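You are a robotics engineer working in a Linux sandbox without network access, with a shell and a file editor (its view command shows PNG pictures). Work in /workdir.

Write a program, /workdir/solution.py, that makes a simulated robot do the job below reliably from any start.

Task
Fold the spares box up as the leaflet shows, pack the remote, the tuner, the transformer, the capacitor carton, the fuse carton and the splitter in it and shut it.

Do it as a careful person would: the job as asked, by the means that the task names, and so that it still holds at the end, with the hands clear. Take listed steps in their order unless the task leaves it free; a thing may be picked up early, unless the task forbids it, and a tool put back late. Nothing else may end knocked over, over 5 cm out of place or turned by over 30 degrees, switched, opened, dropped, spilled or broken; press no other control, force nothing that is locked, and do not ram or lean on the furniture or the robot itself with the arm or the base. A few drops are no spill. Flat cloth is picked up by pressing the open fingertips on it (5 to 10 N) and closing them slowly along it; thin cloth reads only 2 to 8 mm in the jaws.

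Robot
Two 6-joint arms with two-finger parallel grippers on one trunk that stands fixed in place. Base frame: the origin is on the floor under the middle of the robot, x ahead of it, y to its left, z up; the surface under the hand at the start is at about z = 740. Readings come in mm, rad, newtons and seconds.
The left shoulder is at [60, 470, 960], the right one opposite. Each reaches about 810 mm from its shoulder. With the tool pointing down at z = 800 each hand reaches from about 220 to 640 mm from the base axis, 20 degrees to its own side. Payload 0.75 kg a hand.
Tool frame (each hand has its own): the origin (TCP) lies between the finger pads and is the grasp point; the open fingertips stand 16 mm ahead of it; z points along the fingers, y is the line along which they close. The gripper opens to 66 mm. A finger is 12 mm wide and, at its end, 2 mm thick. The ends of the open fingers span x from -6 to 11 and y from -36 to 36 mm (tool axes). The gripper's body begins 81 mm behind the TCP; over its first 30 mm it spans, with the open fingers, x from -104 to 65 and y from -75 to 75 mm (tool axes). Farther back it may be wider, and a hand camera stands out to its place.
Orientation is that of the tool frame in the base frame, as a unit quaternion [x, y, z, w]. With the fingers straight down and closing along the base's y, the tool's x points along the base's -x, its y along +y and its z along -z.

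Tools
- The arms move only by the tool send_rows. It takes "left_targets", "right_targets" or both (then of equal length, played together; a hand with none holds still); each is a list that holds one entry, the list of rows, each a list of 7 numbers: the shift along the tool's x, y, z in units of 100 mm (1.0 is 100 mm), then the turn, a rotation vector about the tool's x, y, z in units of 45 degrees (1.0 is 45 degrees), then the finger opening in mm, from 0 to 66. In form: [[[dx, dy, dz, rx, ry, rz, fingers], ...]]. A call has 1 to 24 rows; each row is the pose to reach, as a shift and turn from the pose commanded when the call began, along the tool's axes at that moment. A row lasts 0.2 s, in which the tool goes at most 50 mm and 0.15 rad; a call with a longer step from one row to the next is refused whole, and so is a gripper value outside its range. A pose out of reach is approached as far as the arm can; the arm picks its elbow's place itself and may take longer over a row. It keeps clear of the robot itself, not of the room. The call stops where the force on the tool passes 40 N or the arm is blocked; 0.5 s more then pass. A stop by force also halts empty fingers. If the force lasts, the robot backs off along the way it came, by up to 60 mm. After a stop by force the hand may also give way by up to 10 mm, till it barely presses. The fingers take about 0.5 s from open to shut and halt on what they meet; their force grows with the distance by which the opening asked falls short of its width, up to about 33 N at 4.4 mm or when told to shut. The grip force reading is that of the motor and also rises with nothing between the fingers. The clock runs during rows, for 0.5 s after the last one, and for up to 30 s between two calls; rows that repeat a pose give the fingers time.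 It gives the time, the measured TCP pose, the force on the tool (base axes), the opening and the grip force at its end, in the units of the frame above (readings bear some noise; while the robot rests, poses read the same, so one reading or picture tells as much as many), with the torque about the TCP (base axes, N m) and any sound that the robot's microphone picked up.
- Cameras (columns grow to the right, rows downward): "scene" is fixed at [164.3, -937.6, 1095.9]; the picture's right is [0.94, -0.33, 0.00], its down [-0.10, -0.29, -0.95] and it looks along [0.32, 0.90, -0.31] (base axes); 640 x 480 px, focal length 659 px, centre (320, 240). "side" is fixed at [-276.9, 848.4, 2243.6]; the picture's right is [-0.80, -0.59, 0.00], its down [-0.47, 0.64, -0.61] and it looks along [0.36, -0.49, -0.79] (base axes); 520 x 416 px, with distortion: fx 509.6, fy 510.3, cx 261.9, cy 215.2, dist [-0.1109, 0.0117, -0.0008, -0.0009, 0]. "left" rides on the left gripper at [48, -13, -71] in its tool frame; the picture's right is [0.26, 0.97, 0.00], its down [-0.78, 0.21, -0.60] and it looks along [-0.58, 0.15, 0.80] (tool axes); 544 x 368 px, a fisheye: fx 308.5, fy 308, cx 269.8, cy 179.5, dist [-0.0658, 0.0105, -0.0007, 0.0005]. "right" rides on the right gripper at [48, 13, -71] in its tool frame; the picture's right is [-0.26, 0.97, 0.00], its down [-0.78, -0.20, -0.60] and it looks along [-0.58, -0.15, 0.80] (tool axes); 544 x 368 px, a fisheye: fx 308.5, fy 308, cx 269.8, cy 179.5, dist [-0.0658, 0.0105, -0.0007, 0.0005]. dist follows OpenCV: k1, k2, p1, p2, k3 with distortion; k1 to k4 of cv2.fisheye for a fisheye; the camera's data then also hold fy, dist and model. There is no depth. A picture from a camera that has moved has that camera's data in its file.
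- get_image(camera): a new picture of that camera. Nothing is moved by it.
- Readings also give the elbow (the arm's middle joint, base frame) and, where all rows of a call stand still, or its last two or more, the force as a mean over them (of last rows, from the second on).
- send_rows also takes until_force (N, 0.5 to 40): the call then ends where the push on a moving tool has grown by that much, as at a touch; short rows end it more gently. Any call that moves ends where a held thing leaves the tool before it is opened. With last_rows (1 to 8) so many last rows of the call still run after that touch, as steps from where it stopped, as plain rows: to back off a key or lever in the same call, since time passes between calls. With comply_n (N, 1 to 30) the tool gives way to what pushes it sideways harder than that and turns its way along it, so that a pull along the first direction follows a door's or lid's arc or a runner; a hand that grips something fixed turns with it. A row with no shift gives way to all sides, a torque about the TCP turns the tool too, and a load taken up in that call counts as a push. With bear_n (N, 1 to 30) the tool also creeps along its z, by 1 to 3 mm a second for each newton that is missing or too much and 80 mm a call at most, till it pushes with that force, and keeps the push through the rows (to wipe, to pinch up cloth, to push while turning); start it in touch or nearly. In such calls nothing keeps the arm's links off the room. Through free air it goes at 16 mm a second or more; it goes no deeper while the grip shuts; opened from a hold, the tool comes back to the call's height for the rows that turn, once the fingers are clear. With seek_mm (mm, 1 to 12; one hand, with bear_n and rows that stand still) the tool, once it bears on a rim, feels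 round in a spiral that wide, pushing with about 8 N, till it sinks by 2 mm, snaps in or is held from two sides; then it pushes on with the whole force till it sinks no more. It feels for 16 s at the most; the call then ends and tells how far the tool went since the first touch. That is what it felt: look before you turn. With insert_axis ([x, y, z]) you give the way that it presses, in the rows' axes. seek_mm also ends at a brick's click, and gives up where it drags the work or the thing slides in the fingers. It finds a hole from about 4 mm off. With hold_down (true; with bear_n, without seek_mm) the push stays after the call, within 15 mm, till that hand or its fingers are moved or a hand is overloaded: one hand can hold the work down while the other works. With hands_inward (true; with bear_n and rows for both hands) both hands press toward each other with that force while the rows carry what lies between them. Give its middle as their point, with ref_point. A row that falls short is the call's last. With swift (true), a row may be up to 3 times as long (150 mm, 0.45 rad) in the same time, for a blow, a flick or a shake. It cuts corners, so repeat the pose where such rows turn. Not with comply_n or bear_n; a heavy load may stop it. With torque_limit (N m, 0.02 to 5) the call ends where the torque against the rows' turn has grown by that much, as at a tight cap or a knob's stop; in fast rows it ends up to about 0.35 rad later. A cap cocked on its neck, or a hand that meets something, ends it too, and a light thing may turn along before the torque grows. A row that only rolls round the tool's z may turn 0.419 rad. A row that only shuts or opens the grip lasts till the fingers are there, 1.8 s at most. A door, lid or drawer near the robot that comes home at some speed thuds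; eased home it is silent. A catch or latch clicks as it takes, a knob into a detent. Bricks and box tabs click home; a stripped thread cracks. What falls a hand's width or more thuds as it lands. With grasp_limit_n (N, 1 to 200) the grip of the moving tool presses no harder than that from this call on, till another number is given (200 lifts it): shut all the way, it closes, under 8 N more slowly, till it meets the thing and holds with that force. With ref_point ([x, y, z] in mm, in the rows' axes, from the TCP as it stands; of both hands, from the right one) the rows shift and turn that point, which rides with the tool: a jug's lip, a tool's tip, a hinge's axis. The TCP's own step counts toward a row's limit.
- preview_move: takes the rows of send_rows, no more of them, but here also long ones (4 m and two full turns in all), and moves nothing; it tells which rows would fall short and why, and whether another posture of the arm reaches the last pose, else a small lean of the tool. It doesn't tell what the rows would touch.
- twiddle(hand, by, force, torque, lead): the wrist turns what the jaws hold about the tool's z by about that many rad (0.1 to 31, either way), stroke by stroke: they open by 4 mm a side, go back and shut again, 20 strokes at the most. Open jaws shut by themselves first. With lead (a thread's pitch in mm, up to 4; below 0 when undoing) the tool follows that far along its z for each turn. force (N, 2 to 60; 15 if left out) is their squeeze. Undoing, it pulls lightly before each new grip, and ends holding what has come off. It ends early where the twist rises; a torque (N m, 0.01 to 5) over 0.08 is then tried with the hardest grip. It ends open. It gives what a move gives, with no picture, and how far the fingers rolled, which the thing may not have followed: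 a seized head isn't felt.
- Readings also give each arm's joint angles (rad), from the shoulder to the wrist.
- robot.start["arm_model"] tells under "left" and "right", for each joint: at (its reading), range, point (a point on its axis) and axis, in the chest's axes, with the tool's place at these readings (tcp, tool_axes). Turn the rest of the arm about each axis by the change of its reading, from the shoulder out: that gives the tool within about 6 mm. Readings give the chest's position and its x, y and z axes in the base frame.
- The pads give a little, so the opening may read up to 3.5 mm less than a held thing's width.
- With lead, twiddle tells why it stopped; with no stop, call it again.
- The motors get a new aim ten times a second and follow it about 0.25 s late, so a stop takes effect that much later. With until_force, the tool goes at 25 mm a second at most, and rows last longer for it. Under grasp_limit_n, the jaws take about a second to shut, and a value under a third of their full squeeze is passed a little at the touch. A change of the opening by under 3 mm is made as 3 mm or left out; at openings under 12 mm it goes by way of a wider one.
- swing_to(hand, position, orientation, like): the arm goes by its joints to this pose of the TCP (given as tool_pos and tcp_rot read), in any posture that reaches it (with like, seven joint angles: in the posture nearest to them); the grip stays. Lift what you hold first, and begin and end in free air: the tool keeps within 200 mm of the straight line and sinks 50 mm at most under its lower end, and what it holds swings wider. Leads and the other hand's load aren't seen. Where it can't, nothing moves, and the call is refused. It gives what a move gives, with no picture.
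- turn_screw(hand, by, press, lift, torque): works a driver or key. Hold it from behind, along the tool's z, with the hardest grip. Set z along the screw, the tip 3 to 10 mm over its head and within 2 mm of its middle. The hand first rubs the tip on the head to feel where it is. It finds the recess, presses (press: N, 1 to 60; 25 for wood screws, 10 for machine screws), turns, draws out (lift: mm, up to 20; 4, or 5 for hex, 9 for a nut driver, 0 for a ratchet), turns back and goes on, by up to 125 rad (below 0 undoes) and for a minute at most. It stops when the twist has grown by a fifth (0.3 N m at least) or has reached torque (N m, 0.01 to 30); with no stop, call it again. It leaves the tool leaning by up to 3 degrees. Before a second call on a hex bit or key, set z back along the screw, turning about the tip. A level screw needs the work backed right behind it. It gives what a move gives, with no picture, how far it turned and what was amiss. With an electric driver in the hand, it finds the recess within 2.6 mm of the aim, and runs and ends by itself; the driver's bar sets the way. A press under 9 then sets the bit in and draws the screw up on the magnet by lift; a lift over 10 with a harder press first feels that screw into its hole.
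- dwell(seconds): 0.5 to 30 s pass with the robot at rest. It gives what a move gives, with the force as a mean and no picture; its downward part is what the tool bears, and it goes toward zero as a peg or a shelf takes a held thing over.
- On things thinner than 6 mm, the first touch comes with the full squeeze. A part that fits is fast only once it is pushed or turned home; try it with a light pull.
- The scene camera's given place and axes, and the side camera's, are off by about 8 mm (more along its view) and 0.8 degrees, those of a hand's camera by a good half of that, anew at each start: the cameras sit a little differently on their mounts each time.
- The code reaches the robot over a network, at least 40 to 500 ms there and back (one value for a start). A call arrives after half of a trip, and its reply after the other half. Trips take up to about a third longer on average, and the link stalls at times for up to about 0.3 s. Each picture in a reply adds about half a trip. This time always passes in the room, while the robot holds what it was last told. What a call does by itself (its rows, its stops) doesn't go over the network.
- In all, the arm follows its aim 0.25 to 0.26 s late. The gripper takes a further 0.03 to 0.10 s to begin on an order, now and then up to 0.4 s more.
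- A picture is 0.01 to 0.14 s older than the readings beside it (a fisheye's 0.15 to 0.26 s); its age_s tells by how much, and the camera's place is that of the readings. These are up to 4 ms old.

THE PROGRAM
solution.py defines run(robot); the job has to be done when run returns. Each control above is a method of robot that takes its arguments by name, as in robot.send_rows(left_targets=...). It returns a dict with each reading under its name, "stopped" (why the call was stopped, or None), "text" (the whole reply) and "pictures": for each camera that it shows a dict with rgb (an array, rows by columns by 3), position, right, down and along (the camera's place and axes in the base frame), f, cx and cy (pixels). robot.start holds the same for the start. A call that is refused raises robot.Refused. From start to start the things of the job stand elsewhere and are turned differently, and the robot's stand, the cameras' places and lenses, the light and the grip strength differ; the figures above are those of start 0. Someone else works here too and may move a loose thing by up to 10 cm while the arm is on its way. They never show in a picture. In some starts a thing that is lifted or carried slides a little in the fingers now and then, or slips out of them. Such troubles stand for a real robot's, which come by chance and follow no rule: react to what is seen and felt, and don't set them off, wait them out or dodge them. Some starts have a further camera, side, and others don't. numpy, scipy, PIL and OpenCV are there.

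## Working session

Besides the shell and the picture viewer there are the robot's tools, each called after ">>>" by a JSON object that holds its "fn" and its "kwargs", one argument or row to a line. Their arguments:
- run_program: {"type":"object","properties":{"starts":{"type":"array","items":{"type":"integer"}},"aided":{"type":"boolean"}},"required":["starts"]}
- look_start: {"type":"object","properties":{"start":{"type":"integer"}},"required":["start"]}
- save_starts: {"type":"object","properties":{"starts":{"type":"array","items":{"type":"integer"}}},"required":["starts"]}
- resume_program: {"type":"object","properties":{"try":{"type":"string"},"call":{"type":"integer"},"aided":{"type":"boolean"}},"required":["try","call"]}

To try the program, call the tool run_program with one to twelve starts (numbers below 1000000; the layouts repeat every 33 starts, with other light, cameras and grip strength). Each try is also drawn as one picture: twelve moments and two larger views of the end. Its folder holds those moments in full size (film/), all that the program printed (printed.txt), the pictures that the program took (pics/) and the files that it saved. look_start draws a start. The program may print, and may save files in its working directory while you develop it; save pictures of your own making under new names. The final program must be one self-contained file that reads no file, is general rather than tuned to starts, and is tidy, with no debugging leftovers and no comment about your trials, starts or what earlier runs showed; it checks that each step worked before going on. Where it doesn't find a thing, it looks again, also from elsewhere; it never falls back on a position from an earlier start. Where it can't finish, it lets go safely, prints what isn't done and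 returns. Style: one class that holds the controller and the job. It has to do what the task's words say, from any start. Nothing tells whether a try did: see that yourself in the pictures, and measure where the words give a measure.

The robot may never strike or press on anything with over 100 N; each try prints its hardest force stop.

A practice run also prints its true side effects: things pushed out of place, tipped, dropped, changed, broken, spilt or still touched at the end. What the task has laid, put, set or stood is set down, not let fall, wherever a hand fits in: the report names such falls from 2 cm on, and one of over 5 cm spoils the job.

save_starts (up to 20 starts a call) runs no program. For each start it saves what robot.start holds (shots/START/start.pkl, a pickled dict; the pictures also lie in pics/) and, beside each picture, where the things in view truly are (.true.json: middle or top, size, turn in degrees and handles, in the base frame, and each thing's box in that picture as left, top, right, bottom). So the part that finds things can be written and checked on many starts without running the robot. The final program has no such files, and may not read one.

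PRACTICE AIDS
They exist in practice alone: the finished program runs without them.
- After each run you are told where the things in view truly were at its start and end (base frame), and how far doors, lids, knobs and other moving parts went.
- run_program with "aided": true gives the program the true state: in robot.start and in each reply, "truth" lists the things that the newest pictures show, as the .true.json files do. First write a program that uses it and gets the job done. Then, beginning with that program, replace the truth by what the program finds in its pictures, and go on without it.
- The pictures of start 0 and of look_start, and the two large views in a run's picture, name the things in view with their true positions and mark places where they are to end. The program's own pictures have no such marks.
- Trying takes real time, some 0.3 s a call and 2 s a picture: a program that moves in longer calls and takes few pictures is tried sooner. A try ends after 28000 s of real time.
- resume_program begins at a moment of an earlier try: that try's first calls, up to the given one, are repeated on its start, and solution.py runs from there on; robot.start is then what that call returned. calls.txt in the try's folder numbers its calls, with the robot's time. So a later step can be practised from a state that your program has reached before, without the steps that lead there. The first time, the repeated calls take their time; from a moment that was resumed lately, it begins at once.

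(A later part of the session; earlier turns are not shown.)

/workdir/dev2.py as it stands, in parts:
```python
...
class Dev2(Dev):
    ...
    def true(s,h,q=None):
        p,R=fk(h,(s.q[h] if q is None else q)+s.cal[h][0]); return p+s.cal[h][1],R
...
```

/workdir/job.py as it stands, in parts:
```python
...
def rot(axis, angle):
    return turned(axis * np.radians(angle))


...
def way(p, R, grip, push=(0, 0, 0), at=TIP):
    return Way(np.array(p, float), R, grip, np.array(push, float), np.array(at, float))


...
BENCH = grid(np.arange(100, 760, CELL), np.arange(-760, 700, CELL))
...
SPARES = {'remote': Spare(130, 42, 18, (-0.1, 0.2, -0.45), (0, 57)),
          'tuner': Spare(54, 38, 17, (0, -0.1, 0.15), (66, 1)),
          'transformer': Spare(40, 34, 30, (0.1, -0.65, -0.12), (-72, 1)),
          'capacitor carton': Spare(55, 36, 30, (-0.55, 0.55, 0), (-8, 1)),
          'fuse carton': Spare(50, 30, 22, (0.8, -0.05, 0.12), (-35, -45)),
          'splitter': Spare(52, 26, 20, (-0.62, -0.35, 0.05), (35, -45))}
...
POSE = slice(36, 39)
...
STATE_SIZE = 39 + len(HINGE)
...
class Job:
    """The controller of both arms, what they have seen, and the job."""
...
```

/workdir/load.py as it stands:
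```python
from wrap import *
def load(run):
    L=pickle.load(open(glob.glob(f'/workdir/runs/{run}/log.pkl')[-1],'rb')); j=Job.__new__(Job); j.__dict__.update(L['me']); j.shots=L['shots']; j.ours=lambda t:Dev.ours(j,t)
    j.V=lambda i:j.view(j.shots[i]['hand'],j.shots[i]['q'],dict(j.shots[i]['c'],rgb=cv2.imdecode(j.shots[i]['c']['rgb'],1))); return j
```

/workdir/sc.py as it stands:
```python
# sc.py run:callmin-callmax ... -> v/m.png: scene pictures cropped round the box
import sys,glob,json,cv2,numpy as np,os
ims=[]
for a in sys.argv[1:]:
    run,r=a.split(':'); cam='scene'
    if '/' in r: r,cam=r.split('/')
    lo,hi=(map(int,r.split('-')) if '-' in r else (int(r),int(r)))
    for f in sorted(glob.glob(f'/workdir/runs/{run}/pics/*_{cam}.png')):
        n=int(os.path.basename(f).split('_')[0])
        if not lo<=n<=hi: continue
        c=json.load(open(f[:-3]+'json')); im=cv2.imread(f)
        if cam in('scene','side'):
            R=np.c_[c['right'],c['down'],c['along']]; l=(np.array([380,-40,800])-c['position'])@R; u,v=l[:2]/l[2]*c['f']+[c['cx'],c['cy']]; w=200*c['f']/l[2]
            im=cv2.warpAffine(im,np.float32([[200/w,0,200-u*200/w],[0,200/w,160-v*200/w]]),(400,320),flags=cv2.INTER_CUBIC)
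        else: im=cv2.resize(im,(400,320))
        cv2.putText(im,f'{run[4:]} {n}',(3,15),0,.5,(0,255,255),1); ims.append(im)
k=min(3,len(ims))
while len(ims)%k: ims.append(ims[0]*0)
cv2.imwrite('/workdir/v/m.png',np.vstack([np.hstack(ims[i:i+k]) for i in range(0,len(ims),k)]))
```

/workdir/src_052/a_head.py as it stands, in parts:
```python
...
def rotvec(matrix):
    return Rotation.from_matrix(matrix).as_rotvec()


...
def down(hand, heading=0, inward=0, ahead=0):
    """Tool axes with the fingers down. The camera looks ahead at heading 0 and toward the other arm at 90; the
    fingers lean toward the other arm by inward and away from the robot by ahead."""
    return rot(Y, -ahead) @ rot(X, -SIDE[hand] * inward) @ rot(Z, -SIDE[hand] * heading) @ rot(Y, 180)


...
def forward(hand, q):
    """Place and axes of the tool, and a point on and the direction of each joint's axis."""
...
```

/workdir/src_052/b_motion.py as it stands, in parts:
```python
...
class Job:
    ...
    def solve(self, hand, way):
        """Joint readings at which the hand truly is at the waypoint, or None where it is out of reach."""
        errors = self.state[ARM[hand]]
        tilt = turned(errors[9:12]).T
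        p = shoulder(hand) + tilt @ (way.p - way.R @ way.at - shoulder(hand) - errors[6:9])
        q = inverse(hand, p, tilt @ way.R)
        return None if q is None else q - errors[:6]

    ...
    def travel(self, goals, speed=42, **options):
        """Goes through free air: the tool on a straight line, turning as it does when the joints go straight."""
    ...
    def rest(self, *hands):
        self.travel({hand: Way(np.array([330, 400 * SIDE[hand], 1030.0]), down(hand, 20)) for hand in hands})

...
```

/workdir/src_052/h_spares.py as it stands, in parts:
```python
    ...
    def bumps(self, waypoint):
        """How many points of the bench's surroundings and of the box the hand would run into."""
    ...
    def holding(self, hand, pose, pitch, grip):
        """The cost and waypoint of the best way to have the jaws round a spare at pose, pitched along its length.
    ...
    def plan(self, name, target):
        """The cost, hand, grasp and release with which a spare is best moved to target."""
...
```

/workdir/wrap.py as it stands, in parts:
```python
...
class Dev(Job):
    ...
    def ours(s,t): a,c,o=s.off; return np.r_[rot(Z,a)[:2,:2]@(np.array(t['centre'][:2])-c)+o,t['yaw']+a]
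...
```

```bash
cd /workdir && for s in 1 2 5 8 15 18 26 27 30 31; do echo "== $s"; W=200 ./lg 052_start$s | grep -E "LOOK (fold|pinch) the (far|near) wing|peek|TROUBLE" | sed -E 's/ (Wt|nfe|ffe|nbe|fbe|fW|iW|ns|fs)=[-0-9\/]+//g; s/err \[[^]]*\]//; s/stopped in row//' | cut -c1-90 | grep -E "\*|peek|TROUB" | awk '$1>380' | head -24; done
```

```text
== 1
435 LOOK fold the far wing 0.73 (349,-99,-1)  *fw=84/81
444 peek fw=126
452 LOOK pinch the far wing 0.74 (348,-100,-1)  *fw=84/81
460 peek lid=2 fw=127
468 LOOK pinch the far wing 0.73 (346,-104,-2)  *fw=81/79
476 peek lid=3 fw=121
484 LOOK pinch the far wing 0.75 (345,-106,-3)  *fw=81/78
== 2
436 LOOK fold the far wing 0.71 (349,-105,-1)  *fw=85/81
443 TROUBLE  20 (left hand): the held thing left the tool; the commanded pose is now the m
450 LOOK pinch the far wing 0.68 (351,-91,10)  *fw=93/88
481 LOOK fold the near wing 0.75 (378,-85,-15)  *nw=83/80
488 TROUBLE  20 (left hand): the held thing left the tool; the commanded pose is now the m
495 LOOK pinch the near wing 0.81 (391,-63,-21)  *nw=90/87
675 TROUBLE  16 (right hand): the held thing left the tool; the commanded pose is now the 
710 peek bW=90 lid=71 flap=59 nw=90 fw=93
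717 peek bW=90 lid=70 flap=82
719 peek bW=90 lid=72 flap=98
721 peek bW=90 lid=73 flap=118
723 peek bW=90 lid=75 flap=122
725 peek bW=90 lid=78 flap=119
726 TROUBLE  13 (right hand): the held thing left the tool; the commanded pose is now the 
737 peek bW=72 lid=58 flap=69 nw=88 fw=90
738 TROUBLE the wings do not go into the tray
761 peek bW=69 lid=58 flap=69 nw=88 fw=89
768 peek bW=51 lid=47 flap=84
770 peek bW=51 lid=47 flap=84 nw=88
772 peek bW=51 lid=47 flap=84 nw=88
774 peek bW=51 lid=47 nw=88
776 peek bW=51 lid=47 nw=88
778 peek bW=51 lid=47
780 peek bW=51 lid=47
== 5
422 TROUBLE  4 (right hand): the force on the tool passed its limit at 40 N (the readings 
471 LOOK fold the far wing 0.60 (347,-108,-1)  *fw=85/81
478 TROUBLE  21 (left hand): the held thing left the tool; the commanded pose is now the m
485 LOOK pinch the far wing 0.56 (343,-89,6)  *fw=91/88
516 LOOK fold the near wing 0.74 (374,-84,-15)  *nw=83/81
525 peek flap=-6 nw=125
533 LOOK pinch the near wing 0.68 (370,-87,-15)  *nw=77/75
552 peek lid=3 flap=-6 nw=119
560 LOOK pinch the near wing 0.74 (377,-84,-15)  *nw=80/78
568 peek lid=2 flap=-6 nw=123
576 LOOK pinch the near wing 0.70 (373,-86,-16)  *nw=73/74
== 8
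417 LOOK fold the far wing 0.72 (348,-108,-1)  *fw=84/81
426 peek fw=166
434 LOOK pinch the far wing 0.74 (348,-107,-1)  *fw=98/95
465 LOOK fold the near wing 0.78 (378,-81,-15)  flap=-6/0 *nw=83/81
474 peek flap=-6 nw=128
482 LOOK pinch the near wing 0.80 (374,-84,-15)  flap=-6/-1 *nw=83/81
490 peek lid=2 flap=-6 nw=125
498 LOOK pinch the near wing 0.77 (370,-87,-15)  flap=-6/-1 *nw=80/80
517 peek lid=2 flap=-6 nw=122
525 LOOK pinch the near wing 0.80 (377,-82,-15)  *nw=80/79
== 15
430 LOOK fold the far wing 0.73 (347,-102,-1)  flap=-5/-1 *fw=85/81
439 peek flap=-5 fw=164
447 LOOK pinch the far wing 0.71 (345,-102,-1)  flap=-5/-0 *fw=96/91
478 LOOK fold the near wing 0.71 (377,-87,-16)  flap=-8/-1 *nw=82/80 fw=96/91
487 peek lid=2 flap=-7 nw=127
495 LOOK pinch the near wing 0.72 (373,-88,-16)  flap=-7/-2 *nw=75/75 fw=96/91
503 peek flap=-7 nw=115
511 LOOK pinch the near wing 0.75 (370,-92,-16)  flap=-7/-2 *nw=82/80
530 peek lid=2 flap=-7 nw=127
538 LOOK pinch the near wing 0.74 (375,-85,-15)  flap=-6/-2 *nw=71/72
== 18
414 LOOK fold the far wing 0.72 (344,-105,-1)  *fw=85/81
421 TROUBLE  21 (left hand): the held thing left the tool; the commanded pose is now the m
428 LOOK pinch the far wing 0.67 (345,-85,6)  *fw=92/88
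459 LOOK fold the near wing 0.75 (375,-84,-15)  flap=-4/2 *nw=82/80
468 peek flap=-4 nw=166
476 LOOK pinch the near wing 0.78 (371,-87,-15)  flap=-4/2 *nw=92/89
542 TROUBLE the tuner is not in the fingers
553 TROUBLE the tuner is not in the fingers
564 TROUBLE the tuner is not in the fingers
575 TROUBLE the tuner is not in the fingers
586 TROUBLE the tuner is not in the fingers
597 TROUBLE the tuner is not in the fingers
608 TROUBLE the tuner is not in the fingers
619 TROUBLE the tuner is not in the fingers
== 26
444 LOOK fold the far wing 0.70 (345,-106,-2)  *fw=84/81
453 peek lid=4 fw=124
461 LOOK pinch the far wing 0.72 (342,-108,-2)  *fw=80/77
469 peek lid=2 fw=120
477 LOOK pinch the far wing 0.71 (338,-110,-3)  *fw=83/80
496 peek lid=4 fw=124
504 LOOK pinch the far wing 0.73 (346,-102,-1)  *fw=76/74
== 27
430 LOOK fold the far wing 0.70 (346,-105,-2)  *fw=86/82
439 peek lid=2 fw=128
447 LOOK pinch the far wing 0.69 (343,-109,-2)  *fw=78/76
455 peek lid=4 fw=118
463 LOOK pinch the far wing 0.67 (340,-113,-3)  *fw=82/80
482 peek lid=6 fw=122
490 LOOK pinch the far wing 0.71 (348,-103,-1)  *fw=82/79
== 30
437 LOOK fold the far wing 0.69 (347,-102,-1)  *fw=85/82
446 peek lid=2 fw=125
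454 LOOK pinch the far wing 0.68 (343,-106,-2)  *fw=83/81
462 peek lid=4 fw=123
470 LOOK pinch the far wing 0.69 (343,-107,-1)  *fw=83/80
478 peek lid=3 fw=124
486 LOOK pinch the far wing 0.68 (343,-106,-1)  *fw=82/78
== 31
407 LOOK fold the far wing 0.74 (346,-106,-1)  *fw=84/80
416 peek lid=3 flap=-2 fw=125
424 LOOK pinch the far wing 0.74 (343,-108,-1)  *fw=76/73
432 peek lid=4 flap=-2 fw=115
440 LOOK pinch the far wing 0.73 (343,-108,-2)  *fw=83/79
448 peek lid=3 flap=-2 fw=124
456 LOOK pinch the far wing 0.74 (340,-110,-2)  *fw=78/74
```

```bash
cd /workdir && ./lg 052_start26 | awk '$1>=440 && $1<=478' | sed -E 's/ (Wt|nfe|ffe|nbe|fbe|fW|iW|ns|fs)=[-0-9\/]+//g'; echo;  ./lg 052_start12 | awk '$1>=419 && $1<=452' | sed -E 's/ (Wt|nfe|ffe|nbe|fbe|fW|iW|ns|fs)=[-0-9\/]+//g'
```

```text
441 m l (-24,233,289) e(1,3,-1) g65 r (-23,-192,290) e(2,-2,0) g65
444 LOOK fold the far wing 0.70 (345,-106,-2) err [-0.6 1.8 -0.3] *fw=84/81
445 KEPT fold the far wing t=695
446 m r (-1,-14,90) e(-1,-4,0) g0
447 m r (0,-13,17) e(0,-3,1) g0
448 m r (-3,-13,3) e(-3,-3,0) g0
449 m l (114,324,147) e(1,1,1) g65
450 m l (83,234,102) e(1,0,2) g65
451 m l (87,226,109) e(1,-2,2) g34
453 peek lid=4 fw=124
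454 m l (84,233,98) e(2,0,-2) g65
455 m l (116,322,143) e(1,0,-4) g65
456 m r (1,-10,89) e(1,0,-1) g0
458 m l (-24,231,289) e(1,1,-1) g65 r (-22,-190,287) e(3,0,-3) g65
461 LOOK pinch the far wing 0.72 (342,-108,-2) err [-0.8 1.4 0.1] *fw=80/77
462 m r (1,-10,89) e(1,0,-1) g0
463 m r (2,-10,14) e(2,0,-1) g0
464 m r (-1,-12,3) e(-1,-2,0) g0
465 m l (116,328,139) e(3,2,-3) g65
466 m l (84,235,95) e(1,0,-3) g65
467 m l (85,226,109) e(-1,-4,4) g35
469 peek lid=2 fw=120
470 m l (83,236,98) e(0,1,0) g65
471 m l (116,323,144) e(1,-1,0) g65
472 m r (-2,-10,88) e(-2,0,-2) g0
474 m l (-25,230,291) e(0,0,1) g65 r (-24,-191,289) e(1,-1,-1) g65
477 LOOK pinch the far wing 0.71 (338,-110,-3) err [0.3 2.7 -0.2] *fw=83/80
478 m r (0,-87,90) e(0,1,0) g39

419 LOOK raise the lid 0.68 (346,-104,-1) err [-1. -0.1 0.4] *bW=?/40
420 KEPT raise the lid t=649
421 m r (0,-11,91) e(0,-1,1) g0
422 m r (1,-10,17) e(1,0,2) g0
423 m r (-3,-13,0) e(-3,-3,-2) g0
424 m l (151,302,173) e(1,3,1) g49
425 m l (140,236,119) e(1,2,0) g49
426 m l (142,234,120) e(3,1,2) g1
428 m l (91,226,130) e(2,1,0) g2
430 m l (117,219,140) e(3,3,1) g1
431 m l (118,218,140) e(4,1,1) g25
432 m l (116,283,209) e(1,1,0) g25
433 m r (-1,-9,88) e(-1,1,-2) g0
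435 m l (-25,229,291) e(0,-1,1) g66 r (-25,-192,287) e(0,-2,-3) g65
438 LOOK fold the far wing 0.67 (345,-106,-1) err [-0.5 -0.2 -0.2] *fw=84/80
439 KEPT fold the far wing t=686
440 m r (-2,-11,90) e(-2,-1,0) g0
441 m r (-1,-11,16) e(-1,-1,1) g0
442 m r (-5,-13,1) e(-5,-3,-2) g0
443 m l (113,323,147) e(-1,0,0) g66
444 m l (82,233,100) e(-1,-1,0) g66
445 !! stopped in row 21 (left hand): the held thing left the tool; the commanded pose is now the measured one stopped in row 21 (left hand): the held thing left the tool; the commanded pose
445 TROUBLE stopped in row 21 (left hand): the held thing left the tool; the commanded pose is now the measured one
446 m l (95,236,118) e(1,0,0) g20 r (3,-4,20) e(8,9,19) g12
447 m l (98,236,167) e(3,0,9) g20 r (1,-7,110) e(5,5,20) g12
449 m l (-25,230,300) e(0,0,10) g65 r (-24,-194,300) e(1,-4,10) g65
452 LOOK pinch the far wing 0.69 (345,-80,4) err [-0.5 0.4 0.6] *fw=91/88
```

```bash
cd /workdir && grep -E "^ *44[4-7]" runs/052_start12/calls.txt | cut -c1-400; F='s/ (Wt|nfe|ffe|nbe|fbe|fW|iW|ns|fs)=[-0-9\/]+//g; s/\(the readings.*//; s/; the commanded.*//'; for a in "2 440 447" "2 486 492" "2 668 680" "2 722 732" "3 326 352" "5 415 428" "8 128 140" "18 419 425"; do set -- $a; echo "== $1"; ./lg 052_start$1 | awk -v a=$2 -v b=$3 '$1>=a && $1<=b' | grep -v '!!' | sed -E "$F"; done
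```

```text
444 697.1 s send_rows
445 703.3 s send_rows
446 704.5 s send_rows
447 706.7 s send_rows
== 2
440 m r (-3,-14,1) e(-3,-4,-1) g0
441 m l (116,323,143) e(3,-1,-1) g65
442 m l (83,232,98) e(0,-3,-2) g65
443 TROUBLE stopped in row 20 (left hand): the held thing left the tool
444 m l (92,236,117) e(1,0,0) g23 r (5,-4,21) e(8,8,19) g12
445 m l (93,235,166) e(2,0,9) g23 r (4,-8,110) e(7,4,20) g12
447 m l (-27,231,297) e(-2,1,7) g66 r (-25,-194,302) e(0,-4,12) g66
== 2
486 m l (-113,322,144) e(1,-1,-1) g65
487 m l (-83,233,100) e(-1,-1,0) g65
488 TROUBLE stopped in row 20 (left hand): the held thing left the tool
489 m l (-85,239,121) e(0,0,1) g24 r (9,-6,23) e(10,8,22) g12
490 m l (-85,239,164) e(0,-1,3) g24 r (9,-7,112) e(9,6,22) g12
492 m l (-26,231,298) e(-1,1,8) g65 r (-26,-192,306) e(-1,-2,16) g66
== 2
668 SEEN splitter (354,-550,45) err (-3,3,-2) True
668 . splitter 1.9 right
669 m r (-5,-515,62) e(1,0,3) g48
670 m r (-3,-515,42) e(2,1,3) g48
671 m r (-6,-515,3) e(0,1,-1) g48
672 m r (-6,-514,3) e(0,1,-1) g24
673 m r (-6,-515,38) e(-1,1,-1) g24
674 m r (-6,-514,82) e(0,1,-3) g24
675 TROUBLE stopped in row 16 (right hand): the held thing left the tool
677 m r (35,-63,102) e(-1,1,1) g12
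678 m r (37,-60,153) e(1,4,12) g12
678 . splitter 29.0 right
679 m r (37,-61,153) e(1,3,12) g12
680 m r (22,-79,161) e(4,3,11) g65
== 2
722 m r (0,-62,76) e(0,2,-1) g28 l (2,91,36) e(2,-2,-2) g0
723 peek bW=90 lid=75 flap=122
724 m r (-1,-63,67) e(-1,3,1) g32 l (0,90,36) e(0,-3,-2) g0
725 peek bW=90 lid=78 flap=119
726 TROUBLE stopped in row 13 (right hand): the held thing left the tool
727 m l (-2,98,50) e(1,0,0) g12 r (6,-70,92) e(1,1,2) g43
728 m l (0,95,99) e(2,-2,9) g12 r (7,-68,142) e(2,3,11) g43
730 m l (-24,233,298) e(1,3,8) g65 r (-24,-191,299) e(1,-1,9) g66
== 3
326 m l (-3,53,2) e(-3,3,-1) g0 r (-1,-208,7) e(-1,0,-1) g0
327 m r (1,-87,93) e(1,1,3) g55
328 m r (1,-74,88) e(1,-2,1) g55 l (-2,52,2) e(-2,2,0) g0
328 . 30 1.9 5.8
329 m r (1,-56,74) e(1,1,2) g55 l (-2,53,1) e(-3,3,-1) g0
329 . 60 1.0 6.6
330 m r (2,-54,53) e(2,-1,0) g53 l (-2,52,2) e(-2,2,-1) g0
330 . 90 0.0 6.6
331 m r (2,-58,37) e(2,-1,2) g46 l (-3,52,2) e(-3,2,-1) g0
331 . 120 1.4 7.7
332 TROUBLE stopped in row 2 (left hand): the force on the tool passed its limit at 40 N 
333 m l (-1,52,22) e(1,-2,2) g12 r (6,-81,44) e(1,-1,3) g41
334 m l (0,51,102) e(2,-3,12) g12 r (7,-81,102) e(1,-1,12) g41
336 m l (-27,231,299) e(-2,1,9) g65 r (-25,-197,297) e(0,-7,7) g65
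339 LOOK roll the front wall 0.90 (396,-51,-1) err [-1. -0.1 -0.6] *fW=49/48 *Wt=44/25 *iW=34/53
340 m l (1,48,103) e(1,-2,13) g0 r (4,-144,98) e(4,-4,8) g65
341 m l (3,46,27) e(3,-4,12) g0 r (3,-142,50) e(3,-2,9) g65
342 m l (0,52,2) e(0,2,-1) g0 r (0,-140,28) e(0,0,0) g65
343 m r (4,-102,32) e(4,-5,-1) g65
344 TROUBLE stopped in row 3 (right hand): the held thing left the tool
345 m l (1,52,22) e(1,-1,2) g12 r (5,-88,50) e(1,0,0) g65
346 m l (2,51,101) e(3,-2,11) g12 r (7,-87,99) e(3,2,9) g65
348 m l (-26,231,299) e(-1,1,9) g65 r (-27,-191,295) e(-2,-1,5) g65
351 LOOK roll the front wall 0.89 (399,-43,-1) err [-0.3 -0.6 -0.2] *fW=49/48 *Wt=44/32 *iW=34/46
352 m l (2,48,103) e(2,-2,13) g0 r (3,-139,99) e(3,1,9) g65
== 5
415 m l (-25,232,290) e(0,2,0) g65 r (-26,-191,288) e(-1,-1,-2) g65
418 LOOK raise the lid 0.66 (349,-104,0) err [-0.2 -0.6 -0.5]
419 m l (0,366,89) e(0,0,-1) g0 r (-2,-13,90) e(-2,-3,0) g0
420 m l (3,367,39) e(3,1,-1) g0 r (-1,-11,15) e(-1,-1,0) g0
421 m l (1,368,27) e(1,2,1) g0 r (-2,-12,2) e(-2,-2,-1) g0
422 TROUBLE stopped in row 4 (right hand): the force on the tool passed its limit at 40 N 
423 m l (-3,351,41) e(0,0,0) g11 r (3,-3,19) e(5,7,17) g11
424 m l (-3,351,93) e(-1,1,3) g11 r (2,-4,112) e(4,6,22) g11
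426 m l (-25,232,294) e(0,2,4) g65 r (-25,-195,301) e(0,-5,11) g65
== 8
130 LOOK fold the near side 0.95 (397,-57,0) err [1. 0.6 0.4]
131 m l (-173,48,94) e(-4,-2,4) g65 r (0,-67,91) e(0,-2,1) g0
132 m l (-173,47,21) e(-3,-3,4) g65 r (0,-66,17) e(0,-1,1) g0
133 m l (-169,51,4) e(1,1,0) g65 r (-5,-69,0) e(-5,-4,-2) g0
134 TROUBLE stopped in row 3 (right hand): the force on the tool passed its limit at 40 N 
135 m l (-127,42,33) e(0,-5,14) g65 r (-5,-67,20) e(0,1,1) g12
136 m l (-127,43,103) e(-1,-3,13) g65 r (-2,-66,98) e(3,2,8) g12
138 m l (-27,235,298) e(-2,5,8) g65 r (-25,-189,296) e(0,1,6) g65
== 18
419 m l (114,321,147) e(0,-1,-1) g65
420 m l (81,231,100) e(-1,-2,-1) g65
421 TROUBLE stopped in row 21 (left hand): the held thing left the tool
422 m l (94,234,121) e(0,0,0) g22 r (5,-2,24) e(7,8,21) g12
423 m l (95,233,171) e(2,-1,10) g22 r (2,-4,112) e(4,5,22) g12
425 m l (-27,231,300) e(-2,1,10) g66 r (-25,-195,299) e(0,-5,9) g66
```

```bash
cd /workdir && ./lg 052_start18 | awk '$1>=528 && $1<=545' | sed -E 's/ (Wt|nfe|ffe|nbe|fbe|fW|iW|ns|fs)=[-0-9\/]+//g'; cat > t18.py <<'E'
from load import *
j=load('052_start18'); j.spares['tuner']=j.ours(j.t0['tuner']); print(j.spares['tuner'],j.state[POSE],j.near)
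c,h,g,r=j.plan('tuner',np.array([435,-33,0])); np.set_printoptions(precision=2); print(c,h,g.R,j.solve(h,g)); print(forward(h,j.solve(h,g))[2])
E
python t18.py; python - <<'E'
import pickle
s=pickle.load(open('/workdir/shots/18/start.pkl','rb')); print([k for k in s]); print({k:v for k,v in s['arm_model'].items() if k not in('left','right')}); print(s['arm_model']['right'].keys())
E
python - <<'E'
import json,glob,os
os.chdir('/workdir')
L=[]
for n in range(33):
    T={}
    for f in glob.glob(f'shots/{n}/*.true.json')+glob.glob(f'shots/{n}/pics/*.true.json'):
        d=json.load(open(f))
        for t in (d if isinstance(d,list) else d.get('things',d)): T[t['name']]=t
    L+=[(T[k]['centre'][0],T[k]['centre'][1],T[k]['yaw'],k[:3],n) for k in ('remote','tuner','transformer','capacitor carton','fuse carton','splitter') if k in T]
print(len(L),*['%d,%d,%d,%s,%d'%l for l in sorted(L)[:24]])
E
```

```text
528 LOOK pack the remote 0.77 (370,-33,1) err [-0.5 0.2 -0.5]
529 KEPT pack the remote t=966
530 m l (-24,228,290) e(1,-2,0) g66
531 m l (-6,371,218) e(-1,-2,-2) g66
532 m r (-22,-191,289) e(2,-2,-1) g66
533 m r (-13,-309,219) e(1,-3,-1) g66
533 . tuner 11.5 right
534 m r (-13,-310,218) e(1,-3,-2) g66
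536 m r (-123,-315,150) e(2,-2,0) g66
538 SEEN tuner (228,-358,27) err (1,3,-3) True
538 . tuner 10.5 right
539 m r (-145,-324,63) e(1,-1,1) g60
540 !! right hand out of reach, approached as far as the arm can: row 1 (row 1: the arm would meet the robot's body; short by 20.0 mm and 0.0 rad)
540 m r (-149,-327,77) e(0,0,0) g60
541 !! right hand out of reach, approached as far as the arm can: row 1 (row 1: the arm would meet the robot's body; short by 10.0 mm and 0.0 rad)
541 m r (-149,-327,77) e(0,0,0) g60
542 !! right hand out of reach, approached as far as the arm can: row 1 (row 1: the arm would meet the robot's body; short by 18.0 mm and 0.017 rad)
542 m r (-149,-327,76) e(0,0,0) g0
542 TROUBLE the tuner is not in the fingers
544 m r (-150,-326,75) e(-1,1,0) g12
545 m r (-150,-324,116) e(-1,2,0) g12
545 . tuner 11.5 right
[ 226.6 -360.8 -149.8] [370.3 -33.2   0.7] 164.0
11.484509766699086 right [[ 0.86  0.5  -0.05]
 [ 0.5  -0.86  0.09]
 [-0.   -0.1  -0.99]] [0.48 0.15 2.68 0.29 0.34 2.7 ]
[[  60.   -470.    960.  ]
 [  60.   -470.    960.  ]
 [ 153.2  -421.67 1247.36]
 [ 233.69 -379.92  961.4 ]
 [ 233.69 -379.92  961.4 ]
 [ 233.69 -379.92  961.4 ]]
['stopped', 'text', 'time_s', 'left_tool_pos', 'left_tcp_rot', 'left_wrist_force', 'left_ft_torque', 'left_opening', 'left_finger_force', 'left_joint angles', 'left_elbow', 'right_tool_pos', 'right_tcp_rot', 'right_wrist_force', 'right_ft_torque', 'right_opening', 'right_finger_force', 'right_joint angles', 'right_elbow', 'chest position', 'chest axes', 'pictures', 'arm_model']
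{}
dict_keys(['at', 'range', 'point', 'axis', 'slides', 'tcp', 'tool_axes'])
198 216,-357,-151,fus,28 219,-353,-44,spl,31 224,-467,24,cap,8 224,-361,-150,tun,18 235,-402,79,fus,15 245,-456,42,cap,17 246,-356,-79,fus,6 246,-322,-110,tun,13 247,340,91,tra,23 250,-362,35,spl,17 257,-326,163,cap,22 257,255,-171,rem,21 261,-475,151,spl,15 261,415,-130,rem,28 264,-506,-8,cap,2 264,416,-47,tra,10 270,277,-93,rem,17 271,-455,-47,fus,12 271,-443,12,spl,28 271,270,25,rem,14 273,-383,21,fus,21 274,259,-52,rem,30 278,-457,-43,cap,1 282,330,110,rem,13
```

```bash
cd /workdir && python sc.py 052_start18:541-546 2>&1 | tail -2; ls runs/052_start18/film | head -20
```

```text
00_0s.png
01_49s.png
02_100s.png
03_196s.png
04_280s.png
05_391s.png
06_523s.png
07_602s.png
08_717s.png
09_851s.png
10_959s.png
11_1094s.png
```

```bash
cd /workdir && cp solution.py sol_dev.py && cat > solution.py <<'E'
import sys; sys.path.insert(0,'/workdir')
from wrap import *
def run(robot):
    d=Job(robot); d.trace=lambda *a:0; f=open('log.txt','w'); out=[]
    d.rest('left','right'); d.travel({'right':way((300,-380,880),down('right'),50)})
    p0,R0=d.command['right']; rng=np.random.default_rng(0); n=0
    while n<450:
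        x,y,yaw=rng.uniform(205,275),rng.uniform(-520,-310),rng.uniform(-180,180); pitch,roll=rng.uniform(-30,30),rng.uniform(-12,12)
        w=way((x,y,748),rot(Z,yaw)@rot(X,roll)@rot(Y,pitch)@down('right'),55); q=d.solve('right',w)
        if q is None or q[4]<0.15 or abs(q[5])>2.8 or abs(q[3])>1.6: continue
        rows=[]
        for u in (0.25,0.5,0.75,1):
            q0=d.joints['right']; p,R=forward('right',q0+(q-q0)*u)[:2]
            if u==1: rows.append(np.r_[R0.T@(p+70*Z-p0)/100,rotvec(R0.T@R)/(np.pi/4),55].tolist())
            rows.append(np.r_[R0.T@(p+(0 if u==1 else 70*u)*Z-p0)/100,rotvec(R0.T@R)/(np.pi/4),55].tolist())
        try: r=robot.preview_move(right_targets=[rows])
        except robot.Refused as e: r={'text':'REFUSED '+str(e)}
        n+=1; out.append((q,w.p,w.R,{k:v for k,v in r.items() if k!='pictures'}))
        if n<8: print(q.round(2),r,file=f,flush=True)
    pickle.dump(out,open('prev.pkl','wb'))
E
```

```text
(no output)
```

>>> {"fn": "run_program", "kwargs": {
  "starts": [18],
  "aided": true
}}

```text
start 18: the program ran to its end; ended at 118 s after 452 calls; force stops 0; side effects: none; picture: runs/053_start18/film.png
truly, at the start (base frame, mm): spares box middle [353.0, -72.0, 741.0], turned -10.0 degrees; remote middle [396.0, 430.0, 749.0], turned -149.0 degrees; spares box inside top [353.0, -70.0, 743.0], turned -10.0 degrees; tuner middle [224.0, -361.0, 748.0], turned -150.0 degrees; transformer middle [523.0, 287.0, 756.0], turned -169.0 degrees; capacitor carton middle [407.0, -355.0, 755.0], turned 159.0 degrees; fuse carton middle [499.0, -334.0, 751.0], turned 97.0 degrees; splitter middle [372.0, -445.0, 750.0], turned 151.0 degrees; spares box right front ear middle [471.0, -212.0, 741.0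], turned to -0.0 degrees (shut 90.0, open 0.0); spares box inner wall middle [324.0, -240.0, 741.0], turned to 0.0 degrees (shut 90.0, open 0.0); spares box wall top middle [328.0, -213.0, 741.0], turned to -0.0 degrees (shut 90.0, open 0.0); spares box front wall middle [333.0, -186.0, 741.0], turned to -0.0 degrees (shut 90.0, open 0.0); spares box right side middle [491.0, -96.0, 741.0], turned to 0.0 degrees (shut 90.0, open 0.0); spares box left back ear middle [234.0, 65.0, 741.0], turned to 0.0 degrees (shut 90.0, open 0.0); reflector screen middle [370.0, -563.0, 785.0], turned -90.0 degrees; spares box back wall middle [373.0, 42.0, 741.0], turned to -0.0 degrees (shut 90.0, open 0.0)
truly, at the end (base frame, mm): spares box middle [353.0, -72.0, 741.0], turned -10.0 degrees; remote middle [396.0, 430.0, 749.0], turned -149.0 degrees; spares box inside top [353.0, -70.0, 743.0], turned -10.0 degrees; tuner middle [224.0, -361.0, 748.0], turned -150.0 degrees; transformer middle [523.0, 287.0, 756.0], turned -169.0 degrees; capacitor carton middle [407.0, -355.0, 755.0], turned 159.0 degrees; fuse carton middle [499.0, -334.0, 751.0], turned 97.0 degrees; splitter middle [372.0, -445.0, 750.0], turned 151.0 degrees; spares box inner wall middle [324.0, -240.0, 741.0], turned to 0.0 degrees (shut 90.0, open 0.0); reflector screen middle [370.0, -563.0, 785.0], turned -90.0 degrees; spares box wall top middle [328.0, -213.0, 741.0], turned to -0.0 degrees (shut 90.0, open 0.0); spares box front wall middle [333.0, -186.0, 741.0], turned to -0.0 degrees (shut 90.0, open 0.0); spares box right front ear middle [471.0, -212.0, 741.0], turned to -0.0 degrees (shut 90.0, open 0.0); spares box left front ear middle [194.0, -164.0, 741.0], turned to -0.0 degrees (shut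 90.0, open 0.0); valve carton middle [218.0, 563.0, 775.0], turned -80.0 degrees; folded dipole middle [370.0, -658.0, 758.0], turned -90.0 degrees
truly, parts that move: spares box right front ear turns from 90 (shut) to 0 (open) degrees: -0 at the start, -0 to -0 on the way, -0 at the end; spares box inner wall turns from 90 (shut) to 0 (open) degrees: 0 at the start, 0 to 0 on the way, 0 at the end; spares box wall top turns from 90 (shut) to 0 (open) degrees: -0 at the start, -0 to -0 on the way, -0 at the end; spares box front wall turns from 90 (shut) to 0 (open) degrees: -0 at the start, -0 to -0 on the way, -0 at the end; spares box right side turns from 90 (shut) to 0 (open) degrees: 0 at the start, 0 to 0 on the way, 0 at the end; spares box left back ear turns from 90 (shut) to 0 (open) degrees: 0 at the start, 0 to 0 on the way, 0 at the end; spares box back wall turns from 90 (shut) to 0 (open) degrees: -0 at the start, -0 to -0 on the way, -0 at the end; spares box lid flap turns from 90 (shut) to 0 (open) degrees: 0 at the start, 0 to 0 on the way, 0 at the end
```

```bash
cd /workdir && cp sol_dev.py solution.py; head -4 runs/053_start18/log.txt | cut -c1-700; cat > t_prev.py <<'E'
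from wrap import *
import collections
D=pickle.load(open('runs/053_start18/prev.pkl','rb'))
print(collections.Counter(tuple(sorted(set(re.findall(r'row \d+: ([^;]*)',d[3]['text'])))) for d in D))
E
python t_prev.py
```

```text
[ 0.3  0.3  2.4  0.1  0.6 -1.2] {'stopped': None, 'text': 'every row is in reach', 'every row is in reach': '', 'truth': [{'name': 'spares box', 'centre': [353.0, -72.0, 741.0], 'size': [233.0, 183.0, 3.0], 'yaw': -10.0, 'tilt': 0, 'foot_top_z': [740.0, 743.0]}, {'name': 'remote', 'centre': [396.0, 430.0, 749.0], 'size': [42.0, 130.0, 18.0], 'yaw': -149.0, 'tilt': 0, 'foot_top_z': [740.0, 758.0]}, {'name': 'spares box inside', 'top': [353.0, -70.0, 743.0], 'size': [206.0, 146.0], 'yaw': -10.0}, {'name': 'tuner', 'centre': [224.0, -361.0, 748.0], 'size': [63.0, 38.0, 17.0], 'yaw': -150.0, 'tilt': 0, 'foot_top_z': [740.0, 757.0]}, {'name': 'transformer', 'centre': [523.0, 287.0, 756.0], 'size'
[-0.4  0.4  2.3  0.2  0.9 -2.8] {'stopped': None, 'text': 'every row is in reach', 'every row is in reach': '', 'truth': [{'name': 'spares box', 'centre': [353.0, -72.0, 741.0], 'size': [233.0, 183.0, 3.0], 'yaw': -10.0, 'tilt': 0, 'foot_top_z': [740.0, 743.0]}, {'name': 'remote', 'centre': [396.0, 430.0, 749.0], 'size': [42.0, 130.0, 18.0], 'yaw': -149.0, 'tilt': 0, 'foot_top_z': [740.0, 758.0]}, {'name': 'spares box inside', 'top': [353.0, -70.0, 743.0], 'size': [206.0, 146.0], 'yaw': -10.0}, {'name': 'tuner', 'centre': [224.0, -361.0, 748.0], 'size': [63.0, 38.0, 17.0], 'yaw': -150.0, 'tilt': 0, 'foot_top_z': [740.0, 757.0]}, {'name': 'transformer', 'centre': [523.0, 287.0, 756.0], 'size'
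[ 0.8  0.1  2.8 -1.   0.2  1.5] {'stopped': None, 'text': "right hand would fall short: row 5 (row 5: the arm would meet the robot's body; short by 41.0 mm and 0.0 rad; no clear posture reaches the last pose from here; it does with the tool turned by [-0.14, 0.506, -0.017] rad about the base axes)", 'right hand would fall short': "row 5 (row 5: the arm would meet the robot's body; short by 41.0 mm and 0.0 rad; no clear posture reaches the last pose from here; it does with the tool turned by [-0.14, 0.506, -0.017] rad about the base axes)", 'truth': [{'name': 'spares box', 'centre': [353.0, -72.0, 741.0], 'size': [233.0, 183.0, 3.0], 'yaw': -10.0, 'tilt': 0, 'foot_top_z': [740.0, 743.0]}, {'n
[ 0.   0.1  2.8 -0.3  0.4 -0.8] {'stopped': None, 'text': "right hand would fall short: row 4, 5 (row 4: the arm would meet the robot's body; short by 7.0 mm and 0.052 rad; no clear posture reaches the last pose from here; it does with the tool turned by [-0.157, 0.506, -0.035] rad about the base axes)", 'right hand would fall short': "row 4, 5 (row 4: the arm would meet the robot's body; short by 7.0 mm and 0.052 rad; no clear posture reaches the last pose from here; it does with the tool turned by [-0.157, 0.506, -0.035] rad about the base axes)", 'truth': [{'name': 'spares box', 'centre': [353.0, -72.0, 741.0], 'size': [233.0, 183.0, 3.0], 'yaw': -10.0, 'tilt': 0, 'foot_top_z': [740.0, 74
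Counter({(): 238, ("the arm would meet the robot's body",): 201, ('joint 6 at its end (1 is at the shoulder)',): 11})
```

```bash
cd /workdir && cat > t_prev.py <<'E'
from wrap import *
from scipy.optimize import differential_evolution
D=[d for d in pickle.load(open('runs/053_start18/prev.pkl','rb')) if 'joint 6' not in d[3]['text']]
y=np.array(['body' in d[3]['text'] for d in D])
P=np.array([forward('right',d[0])[0] for d in D]); R=np.array([d[2] for d in D]); Q=np.array([d[0] for d in D])
for i,n in ((1,'q1'),(2,'q2'),(4,'q4')):
    b=np.percentile(Q[:,i],np.arange(0,101,12.5)); print(n,[(round(float(b[k]),2),round(float(y[(Q[:,i]>=b[k])&(Q[:,i]<=b[k+1])].mean()),2)) for k in range(8)])
# spheres: tool-frame points; obstacles: platform (x<178,z<833) and the arm's foot
def feat(pt):
    w=P+R@pt; plat=np.hypot(np.maximum(w[:,0]-178,0),np.maximum(w[:,2]-833,0))-np.maximum(np.minimum(178-w[:,0],833-w[:,2]),0); return w,plat
def model(v,k=4):
    m=np.full(len(D),1e9); r0,top=v[-2:]
    for j in range(k):
        w,plat=feat(v[4*j:4*j+3]); rad=np.hypot(w[:,0]-60,w[:,1]+470)
        foot=np.hypot(np.maximum(rad-r0,0),np.maximum(w[:,2]-top,0))
        m=np.minimum(m,np.minimum(plat,foot)-v[4*j+3])
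    return m
b=[(20,80),(-30,30),(-130,-50),(5,60), (-120,-40),(-20,20),(-170,-70),(5,60), (-30,30),(20,80),(-130,-70),(5,60), (-30,30),(-80,-20),(-130,-70),(5,60), (30,120),(840,1050)]
r=differential_evolution(lambda v:np.logaddexp(0,np.where(y,1,-1)*model(v)/3).mean(),b,maxiter=250,popsize=12,seed=0,tol=1e-3)
m=model(r.x); print(r.fun,r.x.round(),((m<0)!=y).sum(),len(y),np.sort(m[y])[-8:],np.sort(m[~y])[:8])
E
time python t_prev.py
```

```text
q1 [(0.06, 0.98), (0.13, 0.69), (0.16, 0.53), (0.19, 0.4), (0.21, 0.29), (0.24, 0.45), (0.29, 0.16), (0.34, 0.15)]
q2 [(2.15, 0.13), (2.4, 0.15), (2.51, 0.13), (2.56, 0.36), (2.61, 0.44), (2.67, 0.62), (2.72, 0.84), (2.79, 1.0)]
q4 [(0.16, 0.82), (0.27, 0.6), (0.35, 0.6), (0.41, 0.53), (0.49, 0.51), (0.55, 0.31), (0.62, 0.2), (0.75, 0.11)]
0.07967517426535664 [  29.    6.  -94.   34.  -66.    3. -127.   42.   -0.   46.  -84.   29.    4.  -45.  -83.   29.  114.  969.] 8 439 [-1.1 -0.8 -0.6 -0.6 -0.4 -0.4 -0.3  0.2] [-8.1 -3.4 -1.9 -0.8 -0.6 -0.6 -0.   0.2]
real	0m18.865s
user	0m19.334s
sys	0m0.044s
```

```bash
cd /workdir && cat > t_prev2.py <<'E'
from wrap import *
import json
D=[d for d in pickle.load(open('runs/053_start18/prev.pkl','rb')) if 'joint 6' not in d[3]['text']]
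Yy=np.array(['body' in d[3]['text'] for d in D])
j=Job.__new__(Job); j.state=np.zeros(STATE_SIZE); j.state[POSE]=1000,0,0
x,y=BENCH[...,0],BENCH[...,1]
def obs(r,px=188,ph=93):
    h=np.maximum(ph*(x<px),230*(np.hypot(x-60,abs(y)-470)<r)); j.obstacles=(BENCH+h[...,None]*Z)[::2,::2][h[::2,::2]>0]
for r,px,ph in ((100,188,93),(110,188,93),(118,188,93),(125,188,93),(118,196,97),(125,196,100)):
    obs(r,px,ph); b=np.array([j.bumps(way(d[1],d[2],55)) for d in D]); print(r,px,ph,'missed',((b==0)&Yy).sum(),'false',((b>0)&~Yy).sum(),'of',(~Yy).sum())
obs(118)
L=[]
for n in range(33):
    T={}
    for f in glob.glob(f'shots/{n}/*.true.json')+glob.glob(f'shots/{n}/pics/*.true.json'):
        d=json.load(open(f))
        for t in (d if isinstance(d,list) else d.get('things',d)): T[t['name']]=t
    L+=[(T[k]['centre'][0],T[k]['centre'][1],T[k]['yaw']+90*(k=='remote'),k,n) for k in SPARES if k in T]
for l in sorted(L)[:22]:
    h='left' if l[1]>0 else 'right'; o=[(*j.holding(h,np.array(l[:3]),p,SPARES[l[3]].width+22),p) for p in range(-40,41,10)]; c,w,p=min(o,key=lambda o:o[0]); print(*l,'cost %.0f pitch %d bumps %d'%(c,p,j.bumps(w)),j.solve(h,w))
E
python t_prev2.py
```

```text
100 188 93 missed 6 false 82 of 238
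110 188 93 missed 3 false 82 of 238
118 188 93 missed 1 false 84 of 238
125 188 93 missed 0 false 84 of 238
118 196 97 missed 1 false 121 of 238
125 196 100 missed 0 false 127 of 238
216.0 -357.0 -151.0 fuse carton 28 cost 10 pitch 30 bumps 0 [0.6 0.4 2.3 0.  0.9 0. ]
219.0 -353.0 -44.0 splitter 31 cost 10 pitch -10 bumps 4 [ 0.5  0.2  2.6  0.4  0.4 -2.3]
224.0 -467.0 24.0 capacitor carton 8 cost 8 pitch 20 bumps 1 [ 0.1  0.3  2.5 -0.1  0.7 -0.1]
224.0 -361.0 -150.0 tuner 18 cost 9 pitch 20 bumps 2 [0.6 0.3 2.4 0.  0.8 0. ]
235.0 -402.0 79.0 fuse carton 15 cost 11 pitch 0 bumps 3 [0.3 0.2 2.6 0.1 0.4 1.9]
245.0 -456.0 42.0 capacitor carton 17 cost 4 pitch 10 bumps 0 [ 0.2  0.2  2.6 -0.2  0.5 -0.4]
246.0 -356.0 -79.0 fuse carton 6 cost 5 pitch 0 bumps 4 [ 0.6  0.2  2.6  0.   0.3 -1.2]
246.0 -322.0 -110.0 tuner 13 cost 8 pitch 0 bumps 5 [ 0.7  0.2  2.5 -0.   0.4  2.6]
247.0 340.0 91.0 transformer 23 cost 7 pitch 0 bumps 0 [ 0.6  0.2  2.5  0.1  0.5 -1.1]
250.0 -362.0 35.0 splitter 17 cost 2 pitch 0 bumps 2 [ 0.5  0.2  2.6  0.   0.4 -0.1]
257.0 -326.0 163.0 capacitor carton 22 cost 1 pitch 0 bumps 0 [ 0.6  0.2  2.5 -0.   0.4  0.9]
257.0 255.0 -81.0 remote 21 cost 3 pitch 0 bumps 0 [ 0.8  0.3  2.3 -0.   0.5  2.5]
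261.0 -475.0 151.0 splitter 15 cost 0 pitch 0 bumps 0 [-0.   0.2  2.6 -0.   0.3  0.5]
261.0 415.0 -40.0 remote 28 cost 0 pitch 0 bumps 0 [ 0.3  0.2  2.6  0.   0.3 -0.4]
264.0 -506.0 -8.0 capacitor carton 2 cost 0 pitch 0 bumps 0 [-0.2  0.2  2.6  0.   0.3 -0. ]
264.0 416.0 -47.0 transformer 10 cost 1 pitch 0 bumps 0 [ 0.3  0.2  2.6  0.   0.3 -0.6]
270.0 277.0 -3.0 remote 17 cost 1 pitch 0 bumps 0 [ 0.7  0.3  2.3 -0.   0.5  0.7]
271.0 -455.0 -47.0 fuse carton 12 cost 1 pitch 0 bumps 0 [ 0.1  0.2  2.6 -0.   0.3  0.9]
271.0 -443.0 12.0 splitter 28 cost 0 pitch 0 bumps 0 [ 0.1  0.2  2.6  0.   0.3 -0.1]
271.0 270.0 115.0 remote 14 cost 0 pitch 0 bumps 0 [ 0.8  0.3  2.3  0.   0.5 -0.4]
273.0 -383.0 21.0 fuse carton 21 cost 0 pitch 0 bumps 0 [ 0.4  0.2  2.5 -0.   0.4  0. ]
274.0 259.0 38.0 remote 30 cost 1 pitch 0 bumps 0 [ 0.8  0.3  2.3 -0.   0.5  1.4]
```

```bash
cd /workdir && cat > t_prev3.py <<'E'
from wrap import *
from scipy.optimize import differential_evolution
D=[d for d in pickle.load(open('runs/053_start18/prev.pkl','rb')) if 'joint 6' not in d[3]['text']]
y=np.array(['body' in d[3]['text'] for d in D])
P=np.array([forward('right',d[0])[0] for d in D]); R=np.array([d[2] for d in D]); Q=np.array([d[0] for d in D])
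def model(v):
    S=np.array([[v[0],0,v[1],v[2]],[v[3],0,v[4],v[5]],[v[6],v[7],v[8],v[9]],[v[6],-v[7],v[8],v[9]],[0,0,v[10],v[11]]]); r0,top=v[-2:]
    w=P[:,None]+np.einsum('nij,kj->nki',R,S[:,:3])
    plat=np.hypot(np.maximum(w[...,0]-178,0),np.maximum(w[...,2]-833,0))
    foot=np.hypot(np.maximum(np.hypot(w[...,0]-60,w[...,1]+470)-r0,0),np.maximum(w[...,2]-top,0))
    return np.minimum(plat,foot)-S[:,3],plat-S[:,3],foot-S[:,3]
b=[(20,80),(-130,-50),(15,60),(-120,-40),(-170,-70),(15,60),(-30,30),(20,80),(-130,-70),(15,60),(-260,-110),(15,80),(30,130),(840,1050)]
for seed in (0,1):
  r=differential_evolution(lambda v:np.logaddexp(0,np.where(y,1,-1)*model(v)[0].min(1)/1.5).mean(),b,maxiter=400,popsize=12,seed=seed,tol=1e-3)
  M,p,f=model(r.x); m=M.min(1); print(r.fun,r.x.round(),((m<0)!=y).sum(),len(y),np.sort(m[y])[-4:],np.sort(m[~y])[:4],(p<0).sum(0),(f<0).sum(0))
E
time python t_prev3.py
```

```text
0.061010537647619906 [  23.  -99.   42.  -70. -126.   39.    1.   44.  -86.   31. -206.   21.  112. 1008.] 10 439 [0.2 0.2 0.4 0.4] [-6.8 -3.  -0.5 -0.4] [62 41 94 87  0] [25 48 48 42  5]
0.061006455835111384 [  21. -100.   44.  -69. -126.   39.    1.   45.  -86.   31. -161.   51.  112.  918.] 10 439 [0.1 0.2 0.3 0.3] [-6.8 -3.  -0.4 -0.4] [64 41 93 87  0] [31 48 48 42 48]
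real	0m33.773s
user	0m34.667s
sys	0m0.072s
```

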